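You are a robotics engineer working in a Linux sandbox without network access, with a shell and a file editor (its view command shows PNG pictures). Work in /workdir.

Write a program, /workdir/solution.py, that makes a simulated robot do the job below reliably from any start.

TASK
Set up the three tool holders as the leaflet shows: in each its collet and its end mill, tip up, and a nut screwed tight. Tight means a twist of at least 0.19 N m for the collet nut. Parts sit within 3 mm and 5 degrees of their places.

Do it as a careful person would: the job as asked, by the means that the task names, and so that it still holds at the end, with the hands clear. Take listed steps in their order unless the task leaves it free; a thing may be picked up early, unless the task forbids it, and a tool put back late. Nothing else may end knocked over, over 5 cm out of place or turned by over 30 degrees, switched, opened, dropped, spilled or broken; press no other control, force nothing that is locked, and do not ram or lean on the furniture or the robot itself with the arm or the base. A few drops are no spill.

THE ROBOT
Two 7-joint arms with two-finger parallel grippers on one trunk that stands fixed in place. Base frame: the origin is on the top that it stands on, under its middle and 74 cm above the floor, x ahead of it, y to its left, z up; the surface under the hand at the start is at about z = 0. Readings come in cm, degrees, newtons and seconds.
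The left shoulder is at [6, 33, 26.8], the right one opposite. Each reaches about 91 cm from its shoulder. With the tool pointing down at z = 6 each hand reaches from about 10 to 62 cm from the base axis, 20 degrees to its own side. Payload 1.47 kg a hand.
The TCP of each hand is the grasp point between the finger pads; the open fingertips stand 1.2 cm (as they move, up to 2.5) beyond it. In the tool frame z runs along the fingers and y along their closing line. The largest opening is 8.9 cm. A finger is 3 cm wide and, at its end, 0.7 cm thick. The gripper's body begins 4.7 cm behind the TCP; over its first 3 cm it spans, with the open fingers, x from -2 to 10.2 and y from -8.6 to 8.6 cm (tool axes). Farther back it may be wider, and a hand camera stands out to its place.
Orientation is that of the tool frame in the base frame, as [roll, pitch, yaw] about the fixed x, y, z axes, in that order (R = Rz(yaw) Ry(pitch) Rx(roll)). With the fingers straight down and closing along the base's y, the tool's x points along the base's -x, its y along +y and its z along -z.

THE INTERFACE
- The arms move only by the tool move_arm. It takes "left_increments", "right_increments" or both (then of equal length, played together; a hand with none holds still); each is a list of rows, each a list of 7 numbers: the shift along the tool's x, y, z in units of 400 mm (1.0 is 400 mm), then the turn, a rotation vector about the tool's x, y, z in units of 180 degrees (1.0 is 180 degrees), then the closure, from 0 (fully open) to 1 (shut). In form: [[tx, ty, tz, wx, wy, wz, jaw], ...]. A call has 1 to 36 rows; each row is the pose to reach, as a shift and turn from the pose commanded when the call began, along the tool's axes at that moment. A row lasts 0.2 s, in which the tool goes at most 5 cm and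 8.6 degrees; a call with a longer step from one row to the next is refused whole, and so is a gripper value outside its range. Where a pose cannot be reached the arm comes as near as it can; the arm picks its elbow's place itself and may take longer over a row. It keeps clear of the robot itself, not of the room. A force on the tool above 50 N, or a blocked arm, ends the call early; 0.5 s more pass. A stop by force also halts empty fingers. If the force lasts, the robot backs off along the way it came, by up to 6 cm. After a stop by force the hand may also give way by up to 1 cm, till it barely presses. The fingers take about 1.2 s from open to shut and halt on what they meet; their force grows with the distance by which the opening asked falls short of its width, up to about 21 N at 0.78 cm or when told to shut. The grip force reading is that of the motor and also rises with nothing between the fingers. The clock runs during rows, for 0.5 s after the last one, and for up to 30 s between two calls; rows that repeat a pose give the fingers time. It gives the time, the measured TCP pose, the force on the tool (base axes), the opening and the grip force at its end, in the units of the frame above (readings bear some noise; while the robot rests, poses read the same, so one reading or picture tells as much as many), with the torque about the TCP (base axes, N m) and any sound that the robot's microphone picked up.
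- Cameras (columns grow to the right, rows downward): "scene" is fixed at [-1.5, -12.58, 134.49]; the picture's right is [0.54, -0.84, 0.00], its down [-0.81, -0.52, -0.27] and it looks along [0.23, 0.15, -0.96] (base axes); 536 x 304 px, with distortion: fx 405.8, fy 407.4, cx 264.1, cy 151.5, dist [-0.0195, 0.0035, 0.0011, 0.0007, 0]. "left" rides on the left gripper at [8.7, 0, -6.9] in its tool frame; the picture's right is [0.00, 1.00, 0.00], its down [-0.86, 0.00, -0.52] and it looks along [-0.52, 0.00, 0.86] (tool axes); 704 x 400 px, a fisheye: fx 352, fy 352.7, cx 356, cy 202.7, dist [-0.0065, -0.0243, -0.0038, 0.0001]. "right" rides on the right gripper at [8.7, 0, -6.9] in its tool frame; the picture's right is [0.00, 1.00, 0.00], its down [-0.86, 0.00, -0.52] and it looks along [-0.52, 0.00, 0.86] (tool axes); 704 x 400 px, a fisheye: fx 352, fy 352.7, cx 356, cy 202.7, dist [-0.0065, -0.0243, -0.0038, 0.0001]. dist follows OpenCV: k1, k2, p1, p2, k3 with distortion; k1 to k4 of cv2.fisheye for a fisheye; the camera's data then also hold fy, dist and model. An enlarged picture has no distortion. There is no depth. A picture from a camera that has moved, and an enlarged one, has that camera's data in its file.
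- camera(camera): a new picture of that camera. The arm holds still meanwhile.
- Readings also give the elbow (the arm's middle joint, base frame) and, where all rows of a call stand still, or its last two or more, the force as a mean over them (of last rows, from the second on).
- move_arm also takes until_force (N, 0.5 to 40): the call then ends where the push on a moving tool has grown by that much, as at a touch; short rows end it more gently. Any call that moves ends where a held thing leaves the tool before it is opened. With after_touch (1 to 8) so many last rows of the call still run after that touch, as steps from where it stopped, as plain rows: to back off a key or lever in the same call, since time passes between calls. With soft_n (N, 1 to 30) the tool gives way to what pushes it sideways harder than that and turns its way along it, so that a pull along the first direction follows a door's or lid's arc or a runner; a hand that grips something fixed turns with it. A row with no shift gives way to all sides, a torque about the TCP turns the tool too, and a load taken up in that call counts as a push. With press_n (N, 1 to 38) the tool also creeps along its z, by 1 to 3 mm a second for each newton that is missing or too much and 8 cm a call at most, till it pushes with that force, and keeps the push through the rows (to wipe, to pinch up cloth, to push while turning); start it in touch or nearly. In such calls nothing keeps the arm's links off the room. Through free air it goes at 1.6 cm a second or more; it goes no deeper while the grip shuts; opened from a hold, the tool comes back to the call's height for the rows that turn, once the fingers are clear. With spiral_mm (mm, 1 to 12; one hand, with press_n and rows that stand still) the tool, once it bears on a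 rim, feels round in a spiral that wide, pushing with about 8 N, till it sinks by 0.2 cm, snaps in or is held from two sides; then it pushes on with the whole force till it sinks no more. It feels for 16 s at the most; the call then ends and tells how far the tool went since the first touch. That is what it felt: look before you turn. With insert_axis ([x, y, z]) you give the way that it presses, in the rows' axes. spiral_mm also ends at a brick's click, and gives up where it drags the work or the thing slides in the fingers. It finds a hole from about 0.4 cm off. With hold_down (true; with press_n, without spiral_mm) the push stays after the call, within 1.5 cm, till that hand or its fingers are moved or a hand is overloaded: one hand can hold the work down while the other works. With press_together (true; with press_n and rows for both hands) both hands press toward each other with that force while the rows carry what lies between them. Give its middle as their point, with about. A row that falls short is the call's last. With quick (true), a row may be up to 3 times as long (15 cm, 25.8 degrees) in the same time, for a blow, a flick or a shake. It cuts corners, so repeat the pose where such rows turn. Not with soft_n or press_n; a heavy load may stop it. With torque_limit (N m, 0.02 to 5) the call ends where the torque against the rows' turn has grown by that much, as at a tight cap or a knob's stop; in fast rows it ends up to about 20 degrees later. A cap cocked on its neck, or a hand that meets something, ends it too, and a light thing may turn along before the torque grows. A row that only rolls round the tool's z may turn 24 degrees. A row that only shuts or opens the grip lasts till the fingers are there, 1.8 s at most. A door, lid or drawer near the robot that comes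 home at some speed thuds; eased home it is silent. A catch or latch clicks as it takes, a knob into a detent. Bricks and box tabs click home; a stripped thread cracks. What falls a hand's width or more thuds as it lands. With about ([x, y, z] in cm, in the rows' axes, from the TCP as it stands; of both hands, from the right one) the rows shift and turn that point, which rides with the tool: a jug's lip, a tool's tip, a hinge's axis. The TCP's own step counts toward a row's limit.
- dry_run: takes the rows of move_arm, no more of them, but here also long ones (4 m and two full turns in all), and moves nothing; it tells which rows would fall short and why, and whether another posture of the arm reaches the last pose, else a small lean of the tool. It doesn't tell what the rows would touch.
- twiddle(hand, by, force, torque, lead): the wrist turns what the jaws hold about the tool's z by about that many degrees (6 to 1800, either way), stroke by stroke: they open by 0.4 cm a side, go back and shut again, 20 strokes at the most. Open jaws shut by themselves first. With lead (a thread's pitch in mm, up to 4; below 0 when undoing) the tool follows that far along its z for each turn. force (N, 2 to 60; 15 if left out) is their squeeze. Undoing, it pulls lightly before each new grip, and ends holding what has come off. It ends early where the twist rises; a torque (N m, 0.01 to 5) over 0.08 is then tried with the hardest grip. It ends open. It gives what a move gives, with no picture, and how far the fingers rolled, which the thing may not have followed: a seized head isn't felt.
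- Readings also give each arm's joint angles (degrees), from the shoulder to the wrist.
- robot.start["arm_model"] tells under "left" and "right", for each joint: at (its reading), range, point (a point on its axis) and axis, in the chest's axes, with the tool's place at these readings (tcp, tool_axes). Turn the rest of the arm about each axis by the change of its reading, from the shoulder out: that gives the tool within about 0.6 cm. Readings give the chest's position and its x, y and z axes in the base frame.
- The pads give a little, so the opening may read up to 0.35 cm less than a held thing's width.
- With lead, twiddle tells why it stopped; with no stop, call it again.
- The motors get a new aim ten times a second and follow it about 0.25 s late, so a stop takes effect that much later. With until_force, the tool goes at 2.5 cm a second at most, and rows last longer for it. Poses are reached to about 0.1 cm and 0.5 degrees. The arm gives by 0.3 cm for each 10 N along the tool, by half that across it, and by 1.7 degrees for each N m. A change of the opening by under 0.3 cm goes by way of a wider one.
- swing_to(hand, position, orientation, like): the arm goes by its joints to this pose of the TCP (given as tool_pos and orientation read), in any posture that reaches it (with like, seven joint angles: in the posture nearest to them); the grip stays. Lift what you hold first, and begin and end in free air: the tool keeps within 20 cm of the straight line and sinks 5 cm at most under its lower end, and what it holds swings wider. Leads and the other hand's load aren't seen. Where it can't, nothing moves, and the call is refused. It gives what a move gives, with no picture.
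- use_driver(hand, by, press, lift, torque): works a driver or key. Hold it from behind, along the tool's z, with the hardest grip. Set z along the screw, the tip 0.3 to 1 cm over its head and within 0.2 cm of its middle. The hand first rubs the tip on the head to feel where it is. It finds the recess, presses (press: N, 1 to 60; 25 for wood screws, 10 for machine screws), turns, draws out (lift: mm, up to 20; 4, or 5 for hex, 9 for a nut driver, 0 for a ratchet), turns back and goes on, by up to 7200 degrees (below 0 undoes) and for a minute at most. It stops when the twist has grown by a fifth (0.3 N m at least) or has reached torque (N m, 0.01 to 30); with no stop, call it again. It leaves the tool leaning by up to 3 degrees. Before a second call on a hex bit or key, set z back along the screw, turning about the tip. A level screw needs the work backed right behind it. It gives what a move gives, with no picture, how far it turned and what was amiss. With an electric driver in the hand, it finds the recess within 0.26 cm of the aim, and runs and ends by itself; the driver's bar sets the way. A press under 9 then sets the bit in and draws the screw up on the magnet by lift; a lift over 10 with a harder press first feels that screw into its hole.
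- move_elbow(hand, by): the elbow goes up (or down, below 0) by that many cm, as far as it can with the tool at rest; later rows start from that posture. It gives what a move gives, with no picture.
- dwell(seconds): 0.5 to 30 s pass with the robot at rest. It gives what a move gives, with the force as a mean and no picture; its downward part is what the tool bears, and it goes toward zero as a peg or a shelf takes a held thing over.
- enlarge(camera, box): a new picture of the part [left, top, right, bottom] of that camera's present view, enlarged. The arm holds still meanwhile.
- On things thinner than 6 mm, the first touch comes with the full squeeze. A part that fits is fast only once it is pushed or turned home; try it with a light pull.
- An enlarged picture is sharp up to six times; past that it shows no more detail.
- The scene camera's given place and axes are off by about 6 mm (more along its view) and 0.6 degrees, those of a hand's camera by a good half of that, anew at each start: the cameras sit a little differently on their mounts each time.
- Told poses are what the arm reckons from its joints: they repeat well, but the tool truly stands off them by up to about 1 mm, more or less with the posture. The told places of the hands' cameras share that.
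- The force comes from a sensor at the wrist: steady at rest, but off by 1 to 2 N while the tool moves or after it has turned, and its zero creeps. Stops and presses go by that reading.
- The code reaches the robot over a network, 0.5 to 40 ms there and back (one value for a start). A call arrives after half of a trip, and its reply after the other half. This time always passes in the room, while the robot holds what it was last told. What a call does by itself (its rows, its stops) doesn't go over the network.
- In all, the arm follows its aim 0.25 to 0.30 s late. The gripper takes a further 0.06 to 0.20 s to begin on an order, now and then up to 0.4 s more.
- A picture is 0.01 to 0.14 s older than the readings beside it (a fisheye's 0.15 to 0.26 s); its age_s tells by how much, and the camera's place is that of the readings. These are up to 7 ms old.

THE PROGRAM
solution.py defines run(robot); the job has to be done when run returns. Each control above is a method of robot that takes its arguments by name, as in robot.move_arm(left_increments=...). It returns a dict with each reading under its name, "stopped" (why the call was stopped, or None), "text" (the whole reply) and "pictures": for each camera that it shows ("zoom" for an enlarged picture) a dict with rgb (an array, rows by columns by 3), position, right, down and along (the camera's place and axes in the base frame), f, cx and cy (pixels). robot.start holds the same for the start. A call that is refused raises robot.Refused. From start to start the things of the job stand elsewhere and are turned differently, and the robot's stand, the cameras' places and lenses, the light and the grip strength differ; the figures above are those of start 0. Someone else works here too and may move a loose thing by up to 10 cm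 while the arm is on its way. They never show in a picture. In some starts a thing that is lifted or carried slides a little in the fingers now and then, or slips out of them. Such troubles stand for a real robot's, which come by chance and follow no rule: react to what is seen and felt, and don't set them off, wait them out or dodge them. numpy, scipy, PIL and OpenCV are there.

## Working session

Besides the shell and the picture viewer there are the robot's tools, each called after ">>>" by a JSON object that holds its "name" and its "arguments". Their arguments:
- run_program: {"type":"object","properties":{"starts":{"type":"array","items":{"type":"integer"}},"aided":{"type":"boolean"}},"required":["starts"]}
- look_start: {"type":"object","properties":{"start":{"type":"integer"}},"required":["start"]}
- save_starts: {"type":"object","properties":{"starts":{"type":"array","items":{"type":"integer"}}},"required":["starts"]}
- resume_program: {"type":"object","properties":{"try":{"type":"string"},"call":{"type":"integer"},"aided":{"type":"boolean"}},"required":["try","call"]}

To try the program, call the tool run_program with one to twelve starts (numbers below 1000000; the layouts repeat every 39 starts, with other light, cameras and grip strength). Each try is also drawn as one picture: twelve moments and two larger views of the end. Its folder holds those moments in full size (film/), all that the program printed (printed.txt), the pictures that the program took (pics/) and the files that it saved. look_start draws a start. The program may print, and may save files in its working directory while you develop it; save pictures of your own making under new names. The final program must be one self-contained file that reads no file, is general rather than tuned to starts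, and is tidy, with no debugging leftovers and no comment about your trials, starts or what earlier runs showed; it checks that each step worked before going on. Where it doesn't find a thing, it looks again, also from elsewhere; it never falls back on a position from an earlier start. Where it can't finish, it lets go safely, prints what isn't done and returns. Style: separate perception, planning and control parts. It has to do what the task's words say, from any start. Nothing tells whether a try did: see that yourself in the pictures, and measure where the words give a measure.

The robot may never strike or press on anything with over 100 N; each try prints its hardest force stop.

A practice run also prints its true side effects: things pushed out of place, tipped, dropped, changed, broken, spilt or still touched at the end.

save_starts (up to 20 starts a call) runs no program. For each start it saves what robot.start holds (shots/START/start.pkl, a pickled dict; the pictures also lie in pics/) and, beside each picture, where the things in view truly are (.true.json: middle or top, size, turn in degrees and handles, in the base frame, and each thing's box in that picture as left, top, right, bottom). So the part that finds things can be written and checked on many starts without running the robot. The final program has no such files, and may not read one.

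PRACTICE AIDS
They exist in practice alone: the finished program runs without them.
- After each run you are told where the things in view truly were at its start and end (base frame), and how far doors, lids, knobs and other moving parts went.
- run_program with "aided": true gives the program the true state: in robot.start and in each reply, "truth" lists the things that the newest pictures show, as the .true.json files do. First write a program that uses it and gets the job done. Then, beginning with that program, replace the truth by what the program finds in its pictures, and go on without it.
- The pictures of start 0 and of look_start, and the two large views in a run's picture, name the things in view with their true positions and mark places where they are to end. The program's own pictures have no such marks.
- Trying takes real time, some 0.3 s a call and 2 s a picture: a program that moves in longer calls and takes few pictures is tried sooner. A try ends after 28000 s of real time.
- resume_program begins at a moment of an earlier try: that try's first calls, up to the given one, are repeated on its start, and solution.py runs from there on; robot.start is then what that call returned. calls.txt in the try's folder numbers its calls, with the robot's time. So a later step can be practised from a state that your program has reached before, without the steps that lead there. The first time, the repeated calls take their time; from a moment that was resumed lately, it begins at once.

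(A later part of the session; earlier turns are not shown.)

```bash
cd /workdir && wc -l src/*.py && cat src/a_geo.py src/b_dims.py src/c_fit.py
```

```text
  122 src/a_geo.py
  189 src/b_dims.py
  177 src/c_fit.py
  228 src/d_parts.py
  204 src/e_scene.py
  210 src/f_arm.py
  235 src/g_plan.py
  124 src/h_hand.py
  191 src/i_crew.py
  271 src/j_job.py
 1951 total
import itertools
import math
from dataclasses import dataclass, field, replace
from functools import cached_property

import cv2
import numpy as np
from scipy.optimize import least_squares
from scipy.spatial.transform import Rotation

# ======================================================================================
# Geometry (centimetres; base frame unless a name says otherwise)
# ======================================================================================

UP = np.array([0.0, 0.0, 1.0])


def unit(v):
    v = np.asarray(v, float)
    return v / np.maximum(np.linalg.norm(v, axis=-1, keepdims=True), 1e-12)


def turn(rotation_vector):
    return Rotation.from_rotvec(rotation_vector).as_matrix()


def rotation(axes):
    """The true rotation nearest to axes (columns) that were read with some rounding."""
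    return Rotation.from_matrix(axes).as_matrix()


def pointing_down(yaw, pitch=0.0):
    """A tool's rotation. At yaw 0 its camera is on the robot's side; a pitch below 0 raises the camera."""
    return turn(UP * math.radians(yaw)) @ turn([0, -math.radians(pitch), 0]) @ np.diag([-1.0, 1.0, -1.0])


def heading(degrees):
    """The level unit vector with this bearing."""
    return np.array([math.cos(math.radians(degrees)), math.sin(math.radians(degrees)), 0.0])


def bearing(v):
    return math.degrees(math.atan2(v[1], v[0]))


def angle_between(a, b):
    return math.degrees(math.acos(np.clip(unit(a) @ unit(b), -1.0, 1.0)))


def circle(radius, z, count):
    angles = np.arange(count) * 2 * math.pi / count
    return np.stack([radius * np.cos(angles), radius * np.sin(angles), np.full(count, float(z))], 1)


def level_shifts(reach, step):
    """Level shifts on a grid, out to this distance."""
    ticks = np.arange(-round(reach / step), round(reach / step) + 1) * step
    return np.array([(x, y, 0.0) for x in ticks for y in ticks if math.hypot(x, y) <= reach + step / 2])


@dataclass(frozen=True)
class Pose:
    """A rigid frame. A round part has its origin in the middle of its foot, z along its axis."""
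    p: np.ndarray
    R: np.ndarray = field(default_factory=lambda: np.eye(3))

    @staticmethod
    def along(origin, axis):
        """The frame with this z whose y is level."""
        aside = unit(np.cross(UP, axis)) if math.hypot(axis[0], axis[1]) > 1e-6 else np.array([0.0, 1.0, 0.0])
        return Pose(np.asarray(origin, float), np.stack([np.cross(aside, unit(axis)), aside, unit(axis)], 1))

    @staticmethod
    def level(origin, yaw):
        return Pose(np.asarray(origin, float), turn(UP * math.radians(yaw)))

    @property
    def yaw(self):
        return bearing(self.R[:, 0])

    @property
    def axis(self):
        return self.R[:, 2]

    @property
    def tilt(self):
        return angle_between(self.axis, UP)

    def __mul__(self, other):
        return Pose(self.p + self.R @ other.p, self.R @ other.R)

    def inverse(self):
        return Pose(-self.R.T @ self.p, self.R.T)

    def apply(self, points):
        return np.asarray(points, float) @ self.R.T + self.p

    def at(self, height):
        """The point that far along the frame's z."""
        return self.p + height * self.axis

    def shifted(self, by):
        return Pose(self.p + by, self.R)

    def nudged(self, change):
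        """Shifted by change[:3] and turned by change[3:], both in the frame's own axes."""
        return self * Pose(np.asarray(change[:3], float), turn(change[3:6]))

    def change_to(self, other):
        """The change for which nudged gives the other pose."""
        step = self.inverse() * other
        return np.r_[step.p, Rotation.from_matrix(step.R).as_rotvec()]


def carried(pose, old, new):
    """Where the pose ends up if it rides along with a round part that goes from old to new without spinning."""
    swing = Rotation.align_vectors([new.axis], [old.axis])[0].as_matrix()
    return Pose(new.p + swing @ (pose.p - old.p), swing @ pose.R)


def stacked(poses):
    return np.array([pose.p for pose in poses]), np.array([pose.R for pose in poses])


class Box:
    """A box between two corners of its own frame."""

    def __init__(self, low, high):
        self.low, self.high = np.array(low, float), np.array(high, float)

    def hides(self, points, eye):
        """Which points (in the box's frame) it hides from the eye."""
        with np.errstate(divide="ignore", invalid="ignore"):
            a, b = (self.low - eye) / (points - eye), (self.high - eye) / (points - eye)
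        enter, leave = np.minimum(a, b).max(-1), np.maximum(a, b).min(-1)
        return (enter < leave) & (enter < 1.0) & (leave > 0.0)


class Shape:
    """A body of revolution: its section as (radius, height) corners, and the edges that show."""

    def __init__(self, section, rings, sides):
        self.section, self.rings, self.sides = np.array(section, float), rings, sides
        self.radius, self.height = self.section.max(0)
        cells = np.zeros((int(self.height * 50) + 9, int(self.radius * 50) + 9), np.uint8)
        cv2.fillPoly(cells, [np.round(self.section * 50 + 4).astype(np.int32)], 1)
        cells[:, :4] = cells[:, 4:5]
        self._solid = cv2.erode(cells, np.ones((3, 3), np.uint8)) > 0

    def span(self, axis):
        """How far the body reaches down and up from its origin when its axis points that way."""
        aside, along = self.section[:, 0] * math.hypot(axis[0], axis[1]), self.section[:, 1] * axis[2]
        return (along - aside).min(), (along + aside).max()

    def hides(self, points, eye):
        """Which points (in the shape's frame) the body hides from the eye."""
        rays = unit(eye - points)
        reach = math.hypot(2 * self.radius, self.height)
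        start = np.maximum((([0, 0, self.height / 2] - points) * rays).sum(1) - reach / 2, 0.0)
        steps = start[:, None] + np.linspace(0.04, 1.0, 40) ** 2 * reach + 0.02
        probe = points[:, None] + rays[:, None] * steps[..., None]
        row = np.clip(np.round(probe[..., 2] * 50 + 4), 0, self._solid.shape[0] - 1)
        column = np.clip(np.round(np.hypot(probe[..., 0], probe[..., 1]) * 50 + 4), 0, self._solid.shape[1] - 1)
        return self._solid[row.astype(int), column.astype(int)].any(1)

    def edges(self, eye, spacing):
        """Points and tangents (in the shape's frame) of the edges seen from the eye."""
        points, tangents = [], []
        for r, z in self.rings:
            points.append(circle(r, z, max(16, int(2 * math.pi * r / spacing))))
            tangents.append(np.cross(UP, points[-1]) / r)
        distance, facing = math.hypot(eye[0], eye[1]), math.atan2(eye[1], eye[0])
        for (r0, z0), (r1, z1) in self.sides:
            cosine = (r0 + (r1 - r0) / (z1 - z0) * (eye[2] - z0)) / max(distance, 1e-6)
            if abs(cosine) < 0.97:
                count = max(2, int(abs(z1 - z0) / spacing))
                for phi in (facing + math.acos(cosine), facing - math.acos(cosine)):
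                    a, b = (np.array([r * math.cos(phi), r * math.sin(phi), z]) for r, z in ((r0, z0), (r1, z1)))
                    points.append(a + (b - a) * ((np.arange(count) + 0.5) / count)[:, None])
                    tangents.append(np.tile(unit(b - a), (count, 1)))
        points, tangents = np.concatenate(points), np.concatenate(tangents)
        seen = ~self.hides(points, eye)
        return points[seen], tangents[seen]


@dataclass(frozen=True)
class Solid:
    """An upright obstacle: a box with rounded corners, from the bench up to its top."""
    centre: np.ndarray
    top: float
    half: tuple = (0.0, 0.0)
    radius: float = 0.0
    yaw: float = 0.0

    def outside(self, points):
        """Level distance from the footprint; below 0 inside it."""
        dx = np.abs((points - self.centre) @ heading(self.yaw)) - self.half[0]
        dy = np.abs((points - self.centre) @ heading(self.yaw + 90)) - self.half[1]
        return np.hypot(np.maximum(dx, 0), np.maximum(dy, 0)) + np.minimum(np.maximum(dx, dy), 0) - self.radius

    def distance(self, points):
        level, above = self.outside(points), points[..., 2] - self.top
        return np.hypot(np.maximum(level, 0), np.maximum(above, 0)) + np.minimum(np.maximum(level, above), 0)


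@dataclass(frozen=True)
class Backdrop:
    """Whatever stands along the back of the bench: it begins at x = front(y) and leans back as it rises."""
    y: tuple = (-80.0, 80.0)
    front: tuple = (44.0, 44.0)
    lean: float = 0.45
    top: float = 27.0

    def distance(self, points):
        ahead = np.interp(points[..., 1], self.y, self.front) + self.lean * points[..., 2] - points[..., 0]
        return np.maximum(ahead / math.hypot(1, self.lean), points[..., 2] - self.top)


# ======================================================================================
# What is known beforehand: the make of the hand and of the things of the job
# ======================================================================================

CAMERA_MOUNT = Pose(np.array([8.666, 0.0, -6.885]), rotation([[0, -0.856, -0.517], [1, 0, 0], [0, -0.517, 0.856]]))
FULL_OPENING = 8.88


def fingertip(width):
    """How far the fingertips stand beyond the TCP; they ride on a 5.5 cm parallel linkage."""
    return math.sqrt(5.5 ** 2 - (width / 2 - 0.893) ** 2) - 3.0


def finger_boxes(width):
    """Pads, their backs and the knuckles, in the tool frame."""
    tip, boxes = fingertip(width) + 0.06, []
    for half, inner, outer, back, front in ((1.66, -0.06, 0.76, 4.1, 0.0), (0.96, 0.7, 1.4, 4.3, 0.7),
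                                            (1.56, 0.45, 2.15, 5.7, 4.0)):
        for side in (-1, 1):
            y = sorted([side * (width / 2 + inner), side * (width / 2 + outer)])
            boxes.append(Box([-half, y[0], tip - back], [half, y[1], tip - front]))
    return boxes


@dataclass(frozen=True, eq=False)
class Kind:
    """A sort of part. Heights are along its axis from its foot; seat and mouth are above the block's top."""
    sort: str
    size: str
    shape: Shape
    barrel: tuple   # the straight stretch that the fingers can hold
    seat: float     # where its foot ends up
    mouth: float    # where its foot enters the holder's stack

    @property
    def name(self):
        return f"{self.size} {self.sort}".strip()


def collet_shape(bore):
    return Shape(
        [(bore, 0), (1.2, 0), (1.5, 0.7), (1.5, 3.5), (1.2, 4.1), (bore + 0.1, 4.1), (bore, 4.0)],
        rings=[(1.2, 4.1), (bore + 0.1, 4.1), (bore, 4.0), (1.5, 3.5), (1.51, 3.4), (1.51, 3.05), (1.5, 0.7),
               (1.2, 0), (bore, 0)],
        sides=[((1.5, 0.75), (1.5, 3.0)), ((1.5, 3.5), (1.2, 4.1)), ((1.2, 0), (1.5, 0.7))])


def mill_shape(radius, length):
    return Shape([(0, 0), (radius - 0.15, 0), (radius, 0.2), (radius, length), (0, length)],
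                 rings=[(radius, 0.2), (radius, FLUTES_BEGIN)], sides=[((radius, 0.3), (radius, FLUTES_BEGIN))])


def socket_shape(radius, length):
    """An end mill that stands in its socket on the board."""
    outer, inner = radius + 0.48, radius + 0.11
    return Shape([(0, 0), (outer, 0), (outer, 2.62), (inner, 2.62), (inner, 2), (radius, 2), (radius, length), (0, length)],
                 rings=[(outer, 0.05), (outer, 2.62), (inner, 2.64), (radius, FLUTES_BEGIN)],
                 sides=[((outer, 0.1), (outer, 2.5)), ((radius, 2.7), (radius, FLUTES_BEGIN))])


SIZES = ("small", "medium", "large")
MILL_SIZES = dict(small=(0.4, 7.5), medium=(0.6, 8.3), large=(0.8, 9.2))
FLUTES_BEGIN, SOCKET_HEIGHT = 4.7, 2.63
COLLETS = {size: Kind("collet", size, collet_shape(radius + 0.015), (0.7, 3.5), 2.9, 5.9)
           for size, (radius, _) in MILL_SIZES.items()}
MILLS = {size: Kind("end mill", size, mill_shape(radius, length), (0.2, length - 0.4), 2.9, 7.0)
         for size, (radius, length) in MILL_SIZES.items()}
SOCKETS = {size: socket_shape(*MILL_SIZES[size]) for size in SIZES}
NUT = Kind("nut", "", Shape(
    [(2.05, 0), (2.45, 0), (2.49, 0.05), (2.49, 1.65), (2.14, 2.26), (1.226, 2.26), (1.55, 1.7), (2.05, 1.7)],
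    rings=[(1.226, 2.26), (2.14, 2.26), (2.45, 0.02), (2.05, 0)],
    sides=[((2.49, 0.1), (2.49, 1.6)), ((2.48, 1.66), (2.14, 2.26))]), (0.05, 1.65), 4.75, 5.9)
NUT_ON_THREAD, THREAD_PITCH_MM = 5.37, 1.5
HOLDER = Shape(
    [(0, 0), (3.0, 0), (3.15, 0.3), (3.15, 1.7), (3.05, 1.8), (2.1, 1.8), (2.1, 3.75), (1.96, 3.8), (1.96, 5.79),
     (1.853, 5.9), (1.625, 5.9), (1.52, 5.79), (1.52, 2.7), (0, 2.7)],
    rings=[(3.708, 0.02), (3.24, 0.02), (3.15, 1.7), (3.05, 1.8), (1.853, 5.9), (1.625, 5.9), (1.52, 5.78)],
    sides=[((1.96, 4.0), (1.96, 5.7))])

BLOCK_TOP, BLOCK_HALF = 7.4, (13.0, 9.0)
BLOCK = Box([-13.0, -9.0, -BLOCK_TOP], [13.0, 9.0, -0.1])
HOLDER_SITES = np.array([[8.4, -4.3, 0], [-8.4, -4.3, 0], [0, 4.95, 0]])
CLAMP_SCREWS_OUT = 1.1   # they stand out of the block's -y side
BOARD_TOP, COLLET_BOARD_HALF, MILL_BOARD_HALF = 0.8, (11.0, 8.5), (11.0, 7.5)
BOARD_LABEL = np.array([[-10.9, -5.2, 0], [-9.5, -5.2, 0], [-9.5, 5.2, 0], [-10.9, 5.2, 0]])
SOCKET_SITES = dict(small=(-6.6, 3.0, 0), medium=(0.4, 0.0, 0), large=(7.4, -3.0, 0))
PEGS = [((x, -4.2, 0), radius, 1.8) for x, radius in ((-6.6, 0.4), (0.4, 0.6), (7.4, 0.8))] \
    + [((x, 4.2, 0), 1.95, 1.5) for x in (-6.6, 0.4, 7.4)]   # place, radius, top

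# Tints are log(red / green) and log(blue / green).
WOOD, TEAL, BLUE, OTHER, UNSEEN = range(5)
SURFACE_TINTS = np.array([[0.28, -0.39], [-0.37, 0.04], [-0.23, 0.24]])
SIZE_TINTS = dict(small=(0.22, -0.6), medium=(0.17, 0.26), large=(0.02, -0.02))


# ======================================================================================
# Perception: fitting round parts to the edges in enlarged pictures
# ======================================================================================

class Lens:
    """A fisheye, or the plain lens of an enlarged picture."""

    def __init__(self, picture):
        self.f = np.array([picture["f"], picture.get("fy", picture["f"])], float)
        self.centre = np.array([picture["cx"], picture["cy"]], float)
        self.size = np.array(np.shape(picture["rgb"])[1::-1])
        self.bend = np.r_[picture["dist"][::-1], 1.0] if picture.get("model") == "fisheye" else None

    def pixels(self, local):
        if self.bend is None:
            return self.centre + self.f * local[..., :2] / np.maximum(local[..., 2:], 1e-3)
        aside = np.linalg.norm(local[..., :2], axis=-1, keepdims=True) + 1e-9
        angle = np.minimum(np.arctan2(aside, local[..., 2:]), 1.45)
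        return self.centre + self.f * local[..., :2] / aside * angle * np.polyval(self.bend, angle ** 2)

    def covers(self, pixels, border):
        return ((pixels > border) & (pixels < self.size - border)).all(-1)


class View:
    """A picture of a hand's camera, with the camera's frame as told and as calibrated."""

    def __init__(self, picture, mount_error=np.zeros(6), jaw_width=None):
        self.rgb = np.asarray(picture["rgb"], np.float32)
        self.lens = Lens(picture)
        axes = np.stack([picture["right"], picture["down"], picture["along"]], 1)
        self.told = Pose(np.array(picture["position"], float), rotation(axes))
        self.camera = self.told.nudged(mount_error)
        self.tool = self.told * CAMERA_MOUNT.inverse()
        self.jaw_width = jaw_width
        self.smooth = cv2.GaussianBlur(self.rgb, (0, 0), 0.8)
        self._directions = {}

    def project(self, points, camera=None):
        return self.lens.pixels((camera or self.camera).inverse().apply(points))

    def scale(self, point):
        """Pixels for each centimetre at that point."""
        return self.lens.f[0] / max((point - self.camera.p) @ self.camera.axis, 1.0)

    def shows(self, points, in_front=(), border=3):
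        """Which points are in the picture, behind neither the hand's fingers nor a (body, pose) in front."""
        seen = self.lens.covers(self.project(points), border)
        for body, pose in in_front:
            seen &= ~body.hides(pose.inverse().apply(points), pose.inverse().apply(self.camera.p))
        if self.jaw_width is not None:
            to_tool = self.tool.inverse()
            local, eye = to_tool.apply(points), to_tool.apply(self.camera.p)
            for box in finger_boxes(self.jaw_width):
                seen &= ~box.hides(local, eye)
        return seen

    def colours(self, pixels, image=None):
        pixels = np.asarray(pixels, np.float32)
        flat = pixels.reshape(-1, 1, 2) if pixels.ndim < 3 else pixels
        image = self.smooth if image is None else image
        values = cv2.remap(image, flat, None, cv2.INTER_LINEAR, borderMode=cv2.BORDER_REPLICATE)
        return values.reshape(pixels.shape[:-1] + image.shape[2:])

    def tint(self, points):
        """The usual tint at these points."""
        logs = np.log(self.colours(self.project(points)) + 4)
        return np.median(logs[:, [0, 2]] - logs[:, 1:2], axis=0)

    @cached_property
    def surfaces(self):
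        """What each pixel shows: WOOD, TEAL, BLUE or OTHER. The bench sets the white balance."""
        logs = np.log(self.smooth + 4)
        tints, light = logs[..., [0, 2]] - logs[..., 1:2], logs[..., 1]
        woody = np.linalg.norm(tints - SURFACE_TINTS[WOOD], axis=-1) < 0.2
        if woody.mean() > 0.03:
            tints = tints - np.median(tints[woody], axis=0) + SURFACE_TINTS[WOOD]
        light = light - np.median(light[woody] if woody.mean() > 0.03 else light)
        depth = np.clip(tints @ SURFACE_TINTS.T / (SURFACE_TINTS ** 2).sum(1), 0.72, 1.6)
        misfit = np.linalg.norm(tints[..., None, :] - depth[..., None] * SURFACE_TINTS, axis=-1)
        labels = np.where(misfit.min(-1) < 0.09, misfit.argmin(-1), OTHER)
        labels[(labels == WOOD) & ((light < -0.62) | (light > 0.5))] = OTHER
        return labels.astype(np.uint8)

    def surfaces_at(self, points, in_front=()):
        """The surface seen toward each point, or UNSEEN."""
        pixels = np.clip(np.round(self.project(points)), 0, self.lens.size - 1).astype(int)
        flat = points.reshape(-1, 3)
        seen = self.shows(flat, in_front) & (unit(flat - self.camera.p) @ self.camera.axis > 0.48)
        return np.where(seen.reshape(points.shape[:-1]), self.surfaces[pixels[..., 1], pixels[..., 0]], UNSEEN)

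    def directions(self, blur):
        """At each pixel, cosine and sine of twice the edge normal's angle, fading where no edge is."""
        if blur not in self._directions:
            image = cv2.GaussianBlur(np.log(self.rgb + 25.0), (0, 0), max(0.9, blur / 2))
            gx, gy = (cv2.Sobel(image, -1, *order, scale=0.125) for order in ((1, 0), (0, 1)))
            xx, yy, xy = (gx * gx).sum(2), (gy * gy).sum(2), (gx * gy).sum(2)
            floor = (0.03 / max(0.9, blur / 2)) ** 2
            field_ = np.dstack([xx - yy, 2 * xy]) / (xx + yy + floor)[..., None]
            self._directions[blur] = cv2.GaussianBlur(field_, (0, 0), blur * 0.7)
        return self._directions[blur]


def edge_samples(view, camera, shape, pose, spacing, in_front=()):
    """The shape's visible edge points: in its own frame, as pixels, and their normals in the picture."""
    local, tangents = shape.edges(pose.inverse().apply(camera.p), spacing)
    points = pose.apply(local)
    seen = view.shows(points, in_front)
    local, points, tangents = local[seen], points[seen], tangents[seen] @ pose.R.T
    pixels = view.project(points, camera)
    along = unit(view.project(points + 0.01 * tangents, camera) - pixels)
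    return local, pixels, along[:, ::-1] * [1, -1]


def edge_offsets(view, pixels, normals, reach):
    """Signed distance along each normal to the likeliest edge within reach pixels; NaN where none is."""
    steps = np.arange(-math.ceil(reach) - 2, math.ceil(reach) + 3, dtype=float)
    line = pixels[:, None] + steps[:, None] * normals[:, None]
    aside = 1.5 * (normals[:, ::-1] * [1, -1])[:, None]
    profile = sum(view.colours(line + k * aside) for k in (-1, 0, 1)) / 3
    slope = np.linalg.norm(profile[:, 2:] - profile[:, :-2], axis=2) / 2
    left, middle, right = slope[:, :-2], slope[:, 1:-1], slope[:, 2:]
    contrast = middle / (profile[:, 2:-2].mean(2) + 40.0)
    peak = (middle >= left) & (middle > right) & (contrast > 0.014)
    worth = np.where(peak, np.minimum(contrast, 0.06) * np.exp(-(steps[2:-2] / reach) ** 2), 0.0)
    rows, best = np.arange(len(pixels)), worth.argmax(1)
    a, b, c = left[rows, best], middle[rows, best], right[rows, best]
    offsets = steps[2:-2][best] + 0.5 * (a - c) / np.minimum(a - 2 * b + c, -1e-6)
    return np.where(worth[rows, best] > 0, offsets, np.nan)


def on_edges(view, pixels, normals, blur):
    """For each pixel, 1 where an edge with that normal runs through it, 0 where none does, below 0 where one crosses."""
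    wanted = np.stack([normals[:, 0] ** 2 - normals[:, 1] ** 2, 2 * normals.prod(1)], 1)
    return (view.colours(pixels, view.directions(blur)) * wanted).sum(-1)


def search_shifts(views, shape, pose, shifts, blur_cm, in_front=()):
    """How well the shape lies on edges for each shift of the pose (1 is everywhere, 0 is chance)."""
    total, count = np.zeros(len(shifts)), 0
    for view in views:
        local, _, normals = edge_samples(view, view.camera, shape, pose, 0.3, in_front)
        if len(local) > 8:
            blur = float(2 ** round(math.log2(max(1.0, blur_cm * view.scale(pose.p)))))
            pixels = view.project(pose.apply(local) + shifts[:, None])
            total += np.maximum(on_edges(view, pixels, normals, blur), -0.1).sum(1)
            count += len(local)
    return total / max(count, 1)


def fit_edges(layout, leeway, reaches, in_front=()):
    """Fits numbers x (near 0, within leeway) so that each (view, camera, shape, pose) in layout(x) lies on edges."""
    leeway = np.asarray(leeway, float)
    x = np.zeros(len(leeway))
    for reach in reaches:
        now = layout(x)
        varied = [layout(x + 1e-4 * step) for step in np.eye(len(x))]
        slopes, offsets = [], []
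        for k, (view, camera, shape, pose) in enumerate(now):
            local, pixels, normals = edge_samples(view, camera, shape, pose, 0.12, in_front)
            if len(local):
                offsets.append(edge_offsets(view, pixels, normals, reach))
                moved = [view.project(other[k][3].apply(local), other[k][1]) for other in varied]
                slopes.append(np.stack([((m - pixels) * normals).sum(1) / 1e-4 for m in moved], 1))
        if not offsets:
            break
        slopes, offsets = np.concatenate(slopes), np.concatenate(offsets)
        found = np.isfinite(offsets)
        slopes, offsets, step = slopes[found], offsets[found], np.zeros(len(x))
        for softness in np.geomspace(reach, max(0.6, reach / 4), 5):
            weights = 0.1 / (1 + ((offsets - slopes @ step) / softness) ** 2) ** 2
            normal = slopes.T @ (slopes * weights[:, None]) + np.diag(leeway ** -2)
            step = np.linalg.solve(normal, slopes.T @ (weights * offsets) - x / leeway ** 2)
        x = x + step
    return x
```

```bash
cd /workdir && cat src/d_parts.py src/e_scene.py
```

```text
# ======================================================================================
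# Perception: parts and holders
# ======================================================================================

SURE_MATCH, FAIR_MATCH = 0.62, 0.42


@dataclass(frozen=True, eq=False)
class Part:
    """A part as it was seen. Match tells how well its edges fitted (1 is everywhere, 0 is chance)."""
    kind: Kind
    pose: Pose
    match: float
    in_socket: bool = False

    @property
    def shape(self):
        return SOCKETS[self.kind.size] if self.in_socket else self.kind.shape

    @property
    def middle(self):
        return self.pose.at(self.kind.shape.height / 2)


def match(views, shape, pose, in_front=()):
    return float(search_shifts(views, shape, pose, np.zeros((1, 3)), 0.0, in_front)[0])


def best_shift(views, shape, pose, shifts, blur_cm, in_front=()):
    """The best of the shifted poses, and its score."""
    scores = search_shifts(views, shape, pose, shifts, blur_cm, in_front)
    return pose.shifted(shifts[scores.argmax()]), float(scores.max())


def refine(views, shape, pose, leeway, in_front=(), reach_cm=0.12, axes=np.eye(3)):
    """The pose that fits the edges best. Leeway: cm along the three axes, then degrees about the body's x and y."""
    def placed(x):
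        turned = pose.R @ turn([x[3], x[4], 0])
        return Pose(pose.at(shape.height / 2) + axes @ x[:3] - turned[:, 2] * shape.height / 2, turned)

    reaches = np.geomspace(max(4.0, reach_cm * views[-1].scale(pose.p)), 2, 6)
    return placed(fit_edges(lambda x: [(view, view.camera, shape, placed(x)) for view in views],
                            np.r_[leeway[:3], np.radians(leeway[3:])], reaches, in_front))


def locate(views, shape, guess, reach, tilt_leeway, in_front):
    """Finds a body within reach of where it is expected. Returns its pose and its match."""
    step = max(0.06, reach / 14)
    shifts = np.concatenate([level_shifts(reach, step) + k * UP * min(reach / 3, 0.3) for k in (-1, 0, 1)])
    pose, _ = best_shift(views, shape, guess, shifts, step / 2, in_front)
    pose = refine(views, shape, pose, (0.3, 0.3, 0.3, tilt_leeway, tilt_leeway), in_front, 1.5 * step)
    return pose, match(views, shape, pose, in_front)


def locate_held(view, kind, expected):
    """Finds a part between the fingers, where it may have slid or turned. Returns it in the tool frame, and its match."""
    tool, best, best_match = view.tool, expected, -1.0
    across = 0.005 if kind.sort == "end mill" else 0.15   # an end mill is too thin to show its distance
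    for reach, tilts in ((0.2, [0]), (2.0, range(-24, 25, 4))):
        shifts = level_shifts(reach, 0.07)[:, [0, 2, 1]]
        shifts = (shifts[shifts[:, 0] == 0] if kind.sort == "end mill" else shifts) @ tool.R.T
        pivot = Pose(np.array([0, 0, fingertip(2 * kind.shape.radius) - 1.0]))
        guesses = [best_shift([view], kind.shape, tool * pivot.nudged([0, 0, 0, 0, math.radians(tilt), 0]) * pivot.inverse() * expected,
                              shifts, 0.04) for tilt in tilts]
        for pose, _ in sorted(guesses, key=lambda guess: -guess[1])[:3]:
            pose = refine([view], kind.shape, pose, (across, 0.05, 0.3, 0.5, 2.0), reach_cm=0.08, axes=tool.R)
            if match([view], kind.shape, pose) > best_match + 0.03:
                best, best_match = tool.inverse() * pose, match([view], kind.shape, pose)
        if best_match > SURE_MATCH:
            break
    return best, best_match


def settled(view, shape, pose, floor, in_front):
    """The pose fitted once more, flat on the floor, if the body seems to stand or lie so."""
    gap, lies = abs(pose.p[2] + shape.span(pose.axis)[0] - floor), abs(pose.tilt - 90) < 9
    if not (gap < 1.2 if lies else gap < 0.35 and abs(pose.axis[2]) > 0.999):
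        return pose
    axis = unit(pose.axis * ([1, 1, 0] if lies else UP))
    flat = refine([view], shape, resting(view, shape, axis, pose.at(shape.height / 2), floor),
                  (0.2, 0.2, 0.02, 5.0 if lies else 0.1, 0.1), in_front)
    return flat if match([view], shape, flat, in_front) > match([view], shape, pose, in_front) - 0.08 else pose


def locate_loose(view, part, reach, floor, in_front):
    """Finds a part again within reach of where it was."""
    pose, _ = locate([view], part.shape, part.pose, reach, 0.3 if part.in_socket else 6, in_front)
    pose = settled(view, part.shape, pose, floor, in_front)
    return replace(part, pose=pose, match=match([view], part.shape, pose, in_front))


def has_mill(view, size, mouth):
    """Whether an end mill stands in a collet or socket with this mouth: it then hides the far side of the bore's edge."""
    radius = MILL_SIZES[size][0]
    rim = circle(radius + 0.11, 0, 120)
    away = unit(mouth.inverse().apply(view.camera.p) * [-1, -1, 0])
    rim = rim[rim @ away > math.sqrt((radius + 0.11) ** 2 - (0.7 * radius) ** 2)]
    pixels = view.project(mouth.apply(rim))
    normals = unit(view.project(mouth.apply(rim + 0.01 * np.cross(UP, rim))) - pixels)[:, ::-1] * [1, -1]
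    return on_edges(view, pixels, normals, 1.0).mean() < 0.35


def locate_fitted(view, kind, holder, in_front):
    """Finds how a collet or nut sits in or on a holder, if it is there at all."""
    best = Part(kind, holder, -1.0)
    for axes, heights in (([UP], np.arange(kind.seat, kind.mouth + 1.4, 0.6)),
                          (leaning(10, 8) + leaning(22, 10), [kind.mouth - 0.7, kind.mouth, kind.mouth + 0.7])):
        for axis, height in itertools.product(axes, heights):
            shifts = (np.arange(-0.4, 0.41, 0.04)[:, None, None] * UP + level_shifts(2 * (1 - axis[2]) ** 0.5, 0.15)).reshape(-1, 3)
            pose, score = best_shift([view], kind.shape, Pose.along(holder.at(height), axis), shifts, 0.03, in_front)
            if score > best.match + 0.03:
                best = Part(kind, pose, score)
        slack = 0.02 + best.pose.tilt / 50
        pose = refine([view], kind.shape, best.pose, (slack, slack, 0.2, 75 * slack, 75 * slack), in_front)
        best = Part(kind, pose, match([view], kind.shape, pose, in_front))
        if best.match > SURE_MATCH:
            break
    return best


def holder_size(view, holder, in_front):
    """How badly the ring round a holder fits the colour of each size."""
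    ring = holder.apply(circle(3.48, 0.02, 120))
    return size_misfit(view, ring[view.shows(ring, [(HOLDER, holder), *in_front])])


def calibrate(views, rough):
    """The error of a camera's mounting and the true pose of a holder, from views of it with the hand turned."""
    seen = np.array([view.camera.inverse().apply([pose.p, pose.at(6)]) for view, pose in zip(views, rough)])
    leeway = np.array([0.3] * 3 + [0.006] * 3 + [5.0, 5.0, 0.05])
    start = np.r_[np.zeros(6), rough[0].p[:2], BLOCK_TOP]

    def misfit(x):
        placed = np.array([view.told.nudged(x[:6]).apply(points) for view, points in zip(views, seen)])
        return np.r_[(placed - [x[6:], x[6:] + 6 * UP]).ravel() / 0.02, (x - start) / leeway]

    start = least_squares(misfit, start).x
    x = start + fit_edges(lambda x: [(view, view.told.nudged((start + x)[:6]), HOLDER, Pose((start + x)[6:])) for view in views],
                          leeway, (8, 5, 3, 2, 2))
    return x[:6], Pose(x[6:])


def size_misfit(view, points):
    """How far the tint at these points is from the colour of each size."""
    tint = view.tint(points)
    return {size: float(np.linalg.norm(tint - SIZE_TINTS[size])) for size in SIZES}


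def which_collet(views, pose, in_front=()):
    """Tells a collet's size by its bore and by the colour of its band."""
    worth = {size: match(views, COLLETS[size].shape, pose, in_front) for size in SIZES}
    band = pose.apply(circle(1.52, 3.22, 90))
    for view in views:
        seen = view.shows(band, in_front) & ((unit(view.camera.p - band) * unit(band - pose.at(3.22))).sum(1) > 0.25)
        if seen.sum() > 8:
            for size, misfit in size_misfit(view, band[seen]).items():
                worth[size] -= 0.3 * misfit / len(views)
    return COLLETS[max(worth, key=worth.get)]


def leaning(degrees, count):
    return list(circle(math.sin(math.radians(degrees)), math.cos(math.radians(degrees)), count))


def resting(view, shape, axis, spot, floor):
    """The pose of a body that rests on the floor with this axis, its middle in line with the spot."""
    below, _ = shape.span(axis)
    z = floor - below + axis[2] * shape.height / 2
    middle = spot + (view.camera.p - spot) * (z - spot[2]) / (view.camera.p[2] - spot[2])
    return Pose.along(middle - axis * shape.height / 2, axis)


def outline(view, shape, pose):
    """The corners of the body's outline in the picture."""
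    points = np.concatenate([circle(r, z, 24) for r, z in shape.section])
    return cv2.convexHull(view.project(pose.apply(points)).astype(np.float32))[:, 0]


def stands_out(wide, strange, shape, pose, shifts):
    """For each shift, how much more of the outline's inside than of its surround is strange in the wide view."""
    corners = outline(wide, shape, pose)
    ring = np.r_[corners, corners[:1]]
    length = np.r_[0, np.cumsum(np.linalg.norm(np.diff(ring, axis=0), axis=1))]
    ring = np.stack([np.interp(np.linspace(0, length[-1], 28, endpoint=False), length, v) for v in ring.T], 1)
    outward = unit(np.roll(ring, -1, 0) - np.roll(ring, 1, 0))[:, ::-1] * [1, -1] * wide.scale(pose.p)
    outward *= np.sign((outward * (ring - ring.mean(0))).sum())
    middle = pose.at(shape.height / 2)
    moves = (wide.project(middle + shifts) - wide.project(middle))[:, None]
    inside, outside = (wide.colours(ring + k * outward + moves, strange).mean(1)
                       for k in (-0.4 * min(1, shape.radius), 0.5))
    return inside - outside


def share_in_sight(view, part, in_front):
    """How much of a part's edges nothing else hides."""
    points = part.pose.apply(part.shape.edges(part.pose.inverse().apply(view.camera.p), 0.3)[0])
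    return view.shows(points, in_front).mean()


def recognise(wide, strange, close, spot, floor, kinds, in_front):
    """The part of one of the kinds that best explains what a wide and a close view show round the spot.

    Also returns the evidence for it, of which 1 is ample.
    """
    shifts, best, best_evidence = level_shifts(2.4, 0.13), None, -1.0
    unlike = list({kind.size * (kind.sort != "collet") + kind.sort: kind for kind in kinds}.values())
    for axes in ([UP], leaning(15, 8), leaning(32, 10) + leaning(50, 14) + leaning(90, 24) + [-UP]):
        guesses = []
        for kind, axis in itertools.product(kinds if len(axes) == 1 else unlike, axes):
            pose = resting(close, kind.shape, axis, spot, floor)
            worth = search_shifts([close], kind.shape, pose, shifts, 0.07, in_front) \
                + 0.5 * stands_out(wide, strange, kind.shape, pose, shifts)
            guesses.append((worth.max(), kind, pose.shifted(shifts[worth.argmax()])))
        for _, kind, pose in sorted(guesses, key=lambda guess: -guess[0])[:5]:
            pose = refine([close], kind.shape, pose, (0.5, 0.5, 0.4, 12, 12), in_front, 0.25)
            kind = which_collet([close], pose, in_front) if kind.sort == "collet" else kind
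            pose = refine([close], kind.shape, pose, (0.3, 0.3, 0.4, 6, 6), in_front)
            pose = settled(close, kind.shape, pose, floor, in_front)
            part = Part(kind, pose, match([close], kind.shape, pose, in_front))
            evidence = part.match * min(1.0, share_in_sight(close, part, in_front) / 0.7) \
                + 0.5 * stands_out(wide, strange, kind.shape, pose, np.zeros((1, 3)))[0]
            if evidence > best_evidence:
                best, best_evidence = part, evidence
        if best_evidence > 1.0:
            break
    return best, best_evidence


# ======================================================================================
# Perception: the bench as a whole
# ======================================================================================

CELL = 0.25
PLAN = np.stack(np.meshgrid(np.arange(-4, 72, CELL), np.arange(-62, 62, CELL), [0.0]), -1)[:, :, 0]
UNSURVEYED = Solid(np.array([35.0, 0, 0]), 20.0, (20.0, 60.0))


def disc(diameter):
    return cv2.getStructuringElement(cv2.MORPH_ELLIPSE, (int(diameter / CELL) | 1,) * 2)


def find_rectangle(views, z, half, surface, against, taken=None):
    """The level rectangle of this size that shows the surface, as a pose, and its score (1 at the best).

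    What lies far out, where cloths and the leaflet are kept, counts for less.
    """
    labels = np.array([view.surfaces_at(PLAN + z * UP) for view in views])
    pro, contra = (labels == surface).sum(0), np.isin(labels, against).sum(0)
    shown = (pro / np.maximum(pro + contra, 1)).astype(np.float32)
    if taken is not None:
        shown[taken.outside(PLAN) < 0.5] = 0
    evidence = np.dstack([shown - (contra / np.maximum(pro + contra, 1)).astype(np.float32), shown])
    evidence[..., 0] *= np.interp(PLAN[..., 0], [48, 70], [1.0, 0.5])
    side, middle = int(math.hypot(*PLAN.shape[:2])), np.array(PLAN.shape[1::-1]) / 2
    size = tuple(int(2 * h / CELL) | 1 for h in half)

    def best_at(yaw):
        warp = cv2.getRotationMatrix2D(tuple(middle), yaw, 1.0)
        warp[:, 2] += side / 2 - middle
        turned = cv2.warpAffine(evidence, warp, (side, side))
        inside = cv2.boxFilter(turned, -1, size, normalize=False)
        around = cv2.boxFilter(turned[..., 1], -1, (size[0] + 12, size[1] + 12), normalize=False) - inside[..., 1]
        _, score, _, at = cv2.minMaxLoc(cv2.GaussianBlur(inside[..., 0] - around, (0, 0), 2))
        place = PLAN[0, 0, :2] + CELL * (cv2.invertAffineTransform(warp) @ [*at, 1])
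        return score / (size[0] * size[1]), yaw, Pose.level([*place, z], yaw)

    _, rough, _ = max((best_at(yaw) for yaw in range(0, 180, 6)), key=lambda found: found[0])
    score, _, pose = max((best_at(rough + by) for by in np.arange(-4, 4.1, 1)), key=lambda found: found[0])
    return pose, score


def right_way_round(views, pose, marks):
    """The pose or its half turn: the one that has something other than plain surface at the marks."""
    def marked(way):
        labels = np.concatenate([view.surfaces_at(way.apply(marks)) for view in views])
        return (labels == OTHER).sum() / max((labels != UNSEEN).sum(), 1)
    return max((pose, Pose.level(pose.p, pose.yaw + 180)), key=marked)


def find_block(views):
    """The setting block's top, or None."""
    pose, score = find_rectangle(views, BLOCK_TOP, BLOCK_HALF, TEAL, [WOOD, BLUE])
    marks = np.concatenate([site + circle(2.0, 1.0, 12) for site in HOLDER_SITES])
    return right_way_round(views, pose, marks) if score > 0.3 else None


def block_from_holders(holders, rough):
    """The block's pose that puts its sites on the holders."""
    places = np.array([holder.p for holder in holders])
    sites = HOLDER_SITES[[np.linalg.norm(rough.apply(HOLDER_SITES) - place, axis=1).argmin() for place in places]]
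    a, b = (np.dot(points - points.mean(0), [1, 1j, 0]) for points in (sites, places))
    turned = Pose.level(np.zeros(3), math.degrees(np.angle(np.vdot(a, b))))
    return turned.shifted(np.r_[(places.mean(0) - turned.apply(sites.mean(0)))[:2], BLOCK_TOP])


def find_boards(views):
    """The collet board and the end mill board; None for one that is not seen."""
    halves, boards, taken = [COLLET_BOARD_HALF, MILL_BOARD_HALF], [None, None], None
    for _ in halves:
        found = {k: find_rectangle(views, BOARD_TOP, half, BLUE, [WOOD], taken)
                 for k, half in enumerate(halves) if boards[k] is None}
        k = max(found, key=lambda k: found[k][1])
        pose, score = found[k]
        if score > 0.5:
            boards[k] = right_way_round(views, pose, np.linspace(BOARD_LABEL, BOARD_LABEL[::-1], 9)[1:-1])
            taken = Solid(pose.p, BOARD_TOP, halves[k], yaw=pose.yaw)
    return boards


class Bench:
    """What is known of the things on the bench, and of what is in each holder."""

    def __init__(self, bases):
        self.bases = bases
        self.block = self.collet_board = self.mill_board = None
        self.holders, self.fitted = {}, {size: [] for size in SIZES}
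        self.parts, self.out_of_socket, self.backdrop = [], set(), Backdrop()
        self.bare = np.zeros(PLAN.shape[:2], bool)

    def loose(self, kind):
        return [part for part in self.parts if part.kind is kind]

    def note(self, part):
        """Adds a part, in place of whatever was believed to be there, or to be this part."""
        self.parts = [old for old in self.parts if np.linalg.norm(old.middle - part.middle) > 1.8
                      and (old.kind is not part.kind or old.kind is NUT)] + [part]

    def forget(self, part):
        self.parts = [old for old in self.parts if old is not part]

    def footprints(self):
        """The block and the boards."""
        things = (self.block, BLOCK_HALF), (self.collet_board, COLLET_BOARD_HALF), (self.mill_board, MILL_BOARD_HALF)
        return [Solid(pose.p, pose.p[2], half, yaw=pose.yaw) for pose, half in things if pose]

    def floor(self, point):
        return max([0.0] + [solid.top for solid in self.footprints() if solid.outside(point) < 0])

    def stack(self, size):
        """A holder and what it holds, as (shape, pose)."""
        holder = self.holders[size]
        return [(HOLDER, holder)] + [(kind.shape, holder.shifted(kind.seat * UP)) for kind in self.fitted[size]]

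    def in_front(self, *but):
        """What may hide something else, as (body, pose); except the parts and holders (by size) that are named."""
        bodies = [(BLOCK, self.block)] + [(part.shape, part.pose) for part in self.parts if part not in but]
        return bodies + [body for size in self.holders if size not in but for body in self.stack(size)]

    def stack_top(self, size):
        return max(pose.p[2] + shape.height for shape, pose in self.stack(size))

    def solids(self, *but):
        """Everything on the bench, except the parts and the tops of the holders (by size) that are named."""
        if not self.holders:
            return [UNSURVEYED]
        solids = self.footprints() + [Solid(base, 1.4, radius=6.4) for base in self.bases]
        if self.block:
            screws = self.block.apply([0, -BLOCK_HALF[1], 0])
            solids.append(Solid(screws, BLOCK_TOP - 1.5, (10.5, CLAMP_SCREWS_OUT), yaw=self.block.yaw))
        if self.collet_board:
            solids += [Solid(self.collet_board.apply(at), top, radius=radius) for at, radius, top in PEGS]
        if self.mill_board:
            solids += [Solid(self.mill_board.apply(at), 3.45, radius=MILL_SIZES[size][0] + 0.5)
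                       for size, at in SOCKET_SITES.items()]
        for size, holder in self.holders.items():
            solids.append(Solid(holder.p, BLOCK_TOP + 1.8, radius=HOLDER.radius))
            if size not in but:
                solids.append(Solid(holder.p, BLOCK_TOP + HOLDER.height, radius=2.1))
                solids += [Solid(holder.p, pose.p[2] + shape.height, radius=shape.radius)
                           for shape, pose in self.stack(size)[1:]]
        for part in self.parts:
            if part not in but:
                shape, axis = part.kind.shape, part.pose.axis
                solids.append(Solid(part.middle, part.pose.p[2] + shape.span(axis)[1],
                                    (math.hypot(axis[0], axis[1]) * shape.height * 0.35, 0.0), shape.radius, bearing(axis)))
        return solids

    def note_bare(self, view):
        wood = (view.surfaces_at(PLAN) == WOOD).astype(np.uint8)
        self.bare |= cv2.morphologyEx(wood, cv2.MORPH_OPEN, disc(1.3)) > 0

    def find_backdrop(self):
        """Takes whatever is large, far out and not bare bench for the backdrop."""
        taken = ~self.bare & (PLAN[..., 0] > 30)
        for solid in self.footprints():
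            taken &= solid.outside(PLAN) > 1.5
        taken = cv2.morphologyEx(taken.astype(np.uint8), cv2.MORPH_OPEN, disc(7)) > 0
        taken[:, -1] = True
        front, y = PLAN[0, taken.argmax(1), 0], PLAN[:, 0, 1]
        front = (front + 2.5 * np.maximum(np.abs(y[:, None] - y) - 2.0, 0)).min(1)
        self.backdrop = Backdrop(y, front)

    def strange(self, wide):
        """The pixels (1 or 0) that show neither a plain surface nor anything known."""
        bodies = [(part.shape, part.pose) for part in self.parts]
        bodies += [body for size in self.holders for body in self.stack(size)]
        corners = [holder.apply(circle(3.8, 0, 24)) for holder in self.holders.values()]
        corners += [board.apply(BOARD_LABEL) for board in (self.collet_board, self.mill_board) if board]
        if self.mill_board:
            corners += [self.mill_board.apply(site + np.r_[circle(SOCKETS[size].radius, 0, 12),
                                                           circle(SOCKETS[size].radius, SOCKET_HEIGHT, 12)])
                        for size, site in SOCKET_SITES.items()]
        hulls = [outline(wide, shape, pose) for shape, pose in bodies]
        hulls += [cv2.convexHull(wide.project(points).astype(np.float32))[:, 0] for points in corners]
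        known = np.zeros(wide.rgb.shape[:2], np.uint8)
        rim = self.block.apply(np.array([[1, 1, 0], [-1, 1, 0], [-1, -1, 0], [1, -1, 0]]) * [*BLOCK_HALF, 0])
        for a, b in zip(rim, np.roll(rim, -1, 0)):
            if np.cross(b - a, UP) @ (wide.camera.p - a) > 0:
                edge = np.linspace(a, b, 8)
                cv2.fillPoly(known, [np.round(wide.project(np.r_[edge, edge[::-1] * [1, 1, 0]])).astype(np.int32)], 1)
        for hull in hulls:
            cv2.fillConvexPoly(known, np.round(hull).astype(np.int32), 1)
        return ((wide.surfaces == OTHER) & (cv2.dilate(known, np.ones((7, 7), np.uint8)) == 0)).astype(np.float32)

    def spots(self, wide, strange):
        """Places where something small and strange lies, as (how sure, point, floor), the surest first."""
        level = PLAN + 2 * UP
        unseen, strange = wide.surfaces_at(level) == UNSEEN, wide.colours(wide.project(level), strange) > 0.5
        large = cv2.morphologyEx((unseen | strange).astype(np.uint8), cv2.MORPH_OPEN, disc(7.5))
        strange &= ~unseen & (cv2.dilate(large, disc(0.6)) == 0)
        strange = cv2.morphologyEx(strange.astype(np.uint8), cv2.MORPH_OPEN, disc(0.6))
        sure = cv2.GaussianBlur(strange.astype(np.float32), (0, 0), 1.1 / CELL)
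        spots = []
        for row, column in np.argwhere((sure > 0.15) & (sure == cv2.dilate(sure, disc(4.5)))):
            point = level[row, column]
            raised = point + (wide.camera.p - point) * (BLOCK_TOP - 1) / (wide.camera.p[2] - 2)
            point = raised if self.floor(raised) == BLOCK_TOP else point
            if point[0] > 4 and self.backdrop.distance(point) > 1.3:
                spots.append((float(sure[row, column]), point, self.floor(point)))
        return sorted(spots, key=lambda spot: -spot[0])
```

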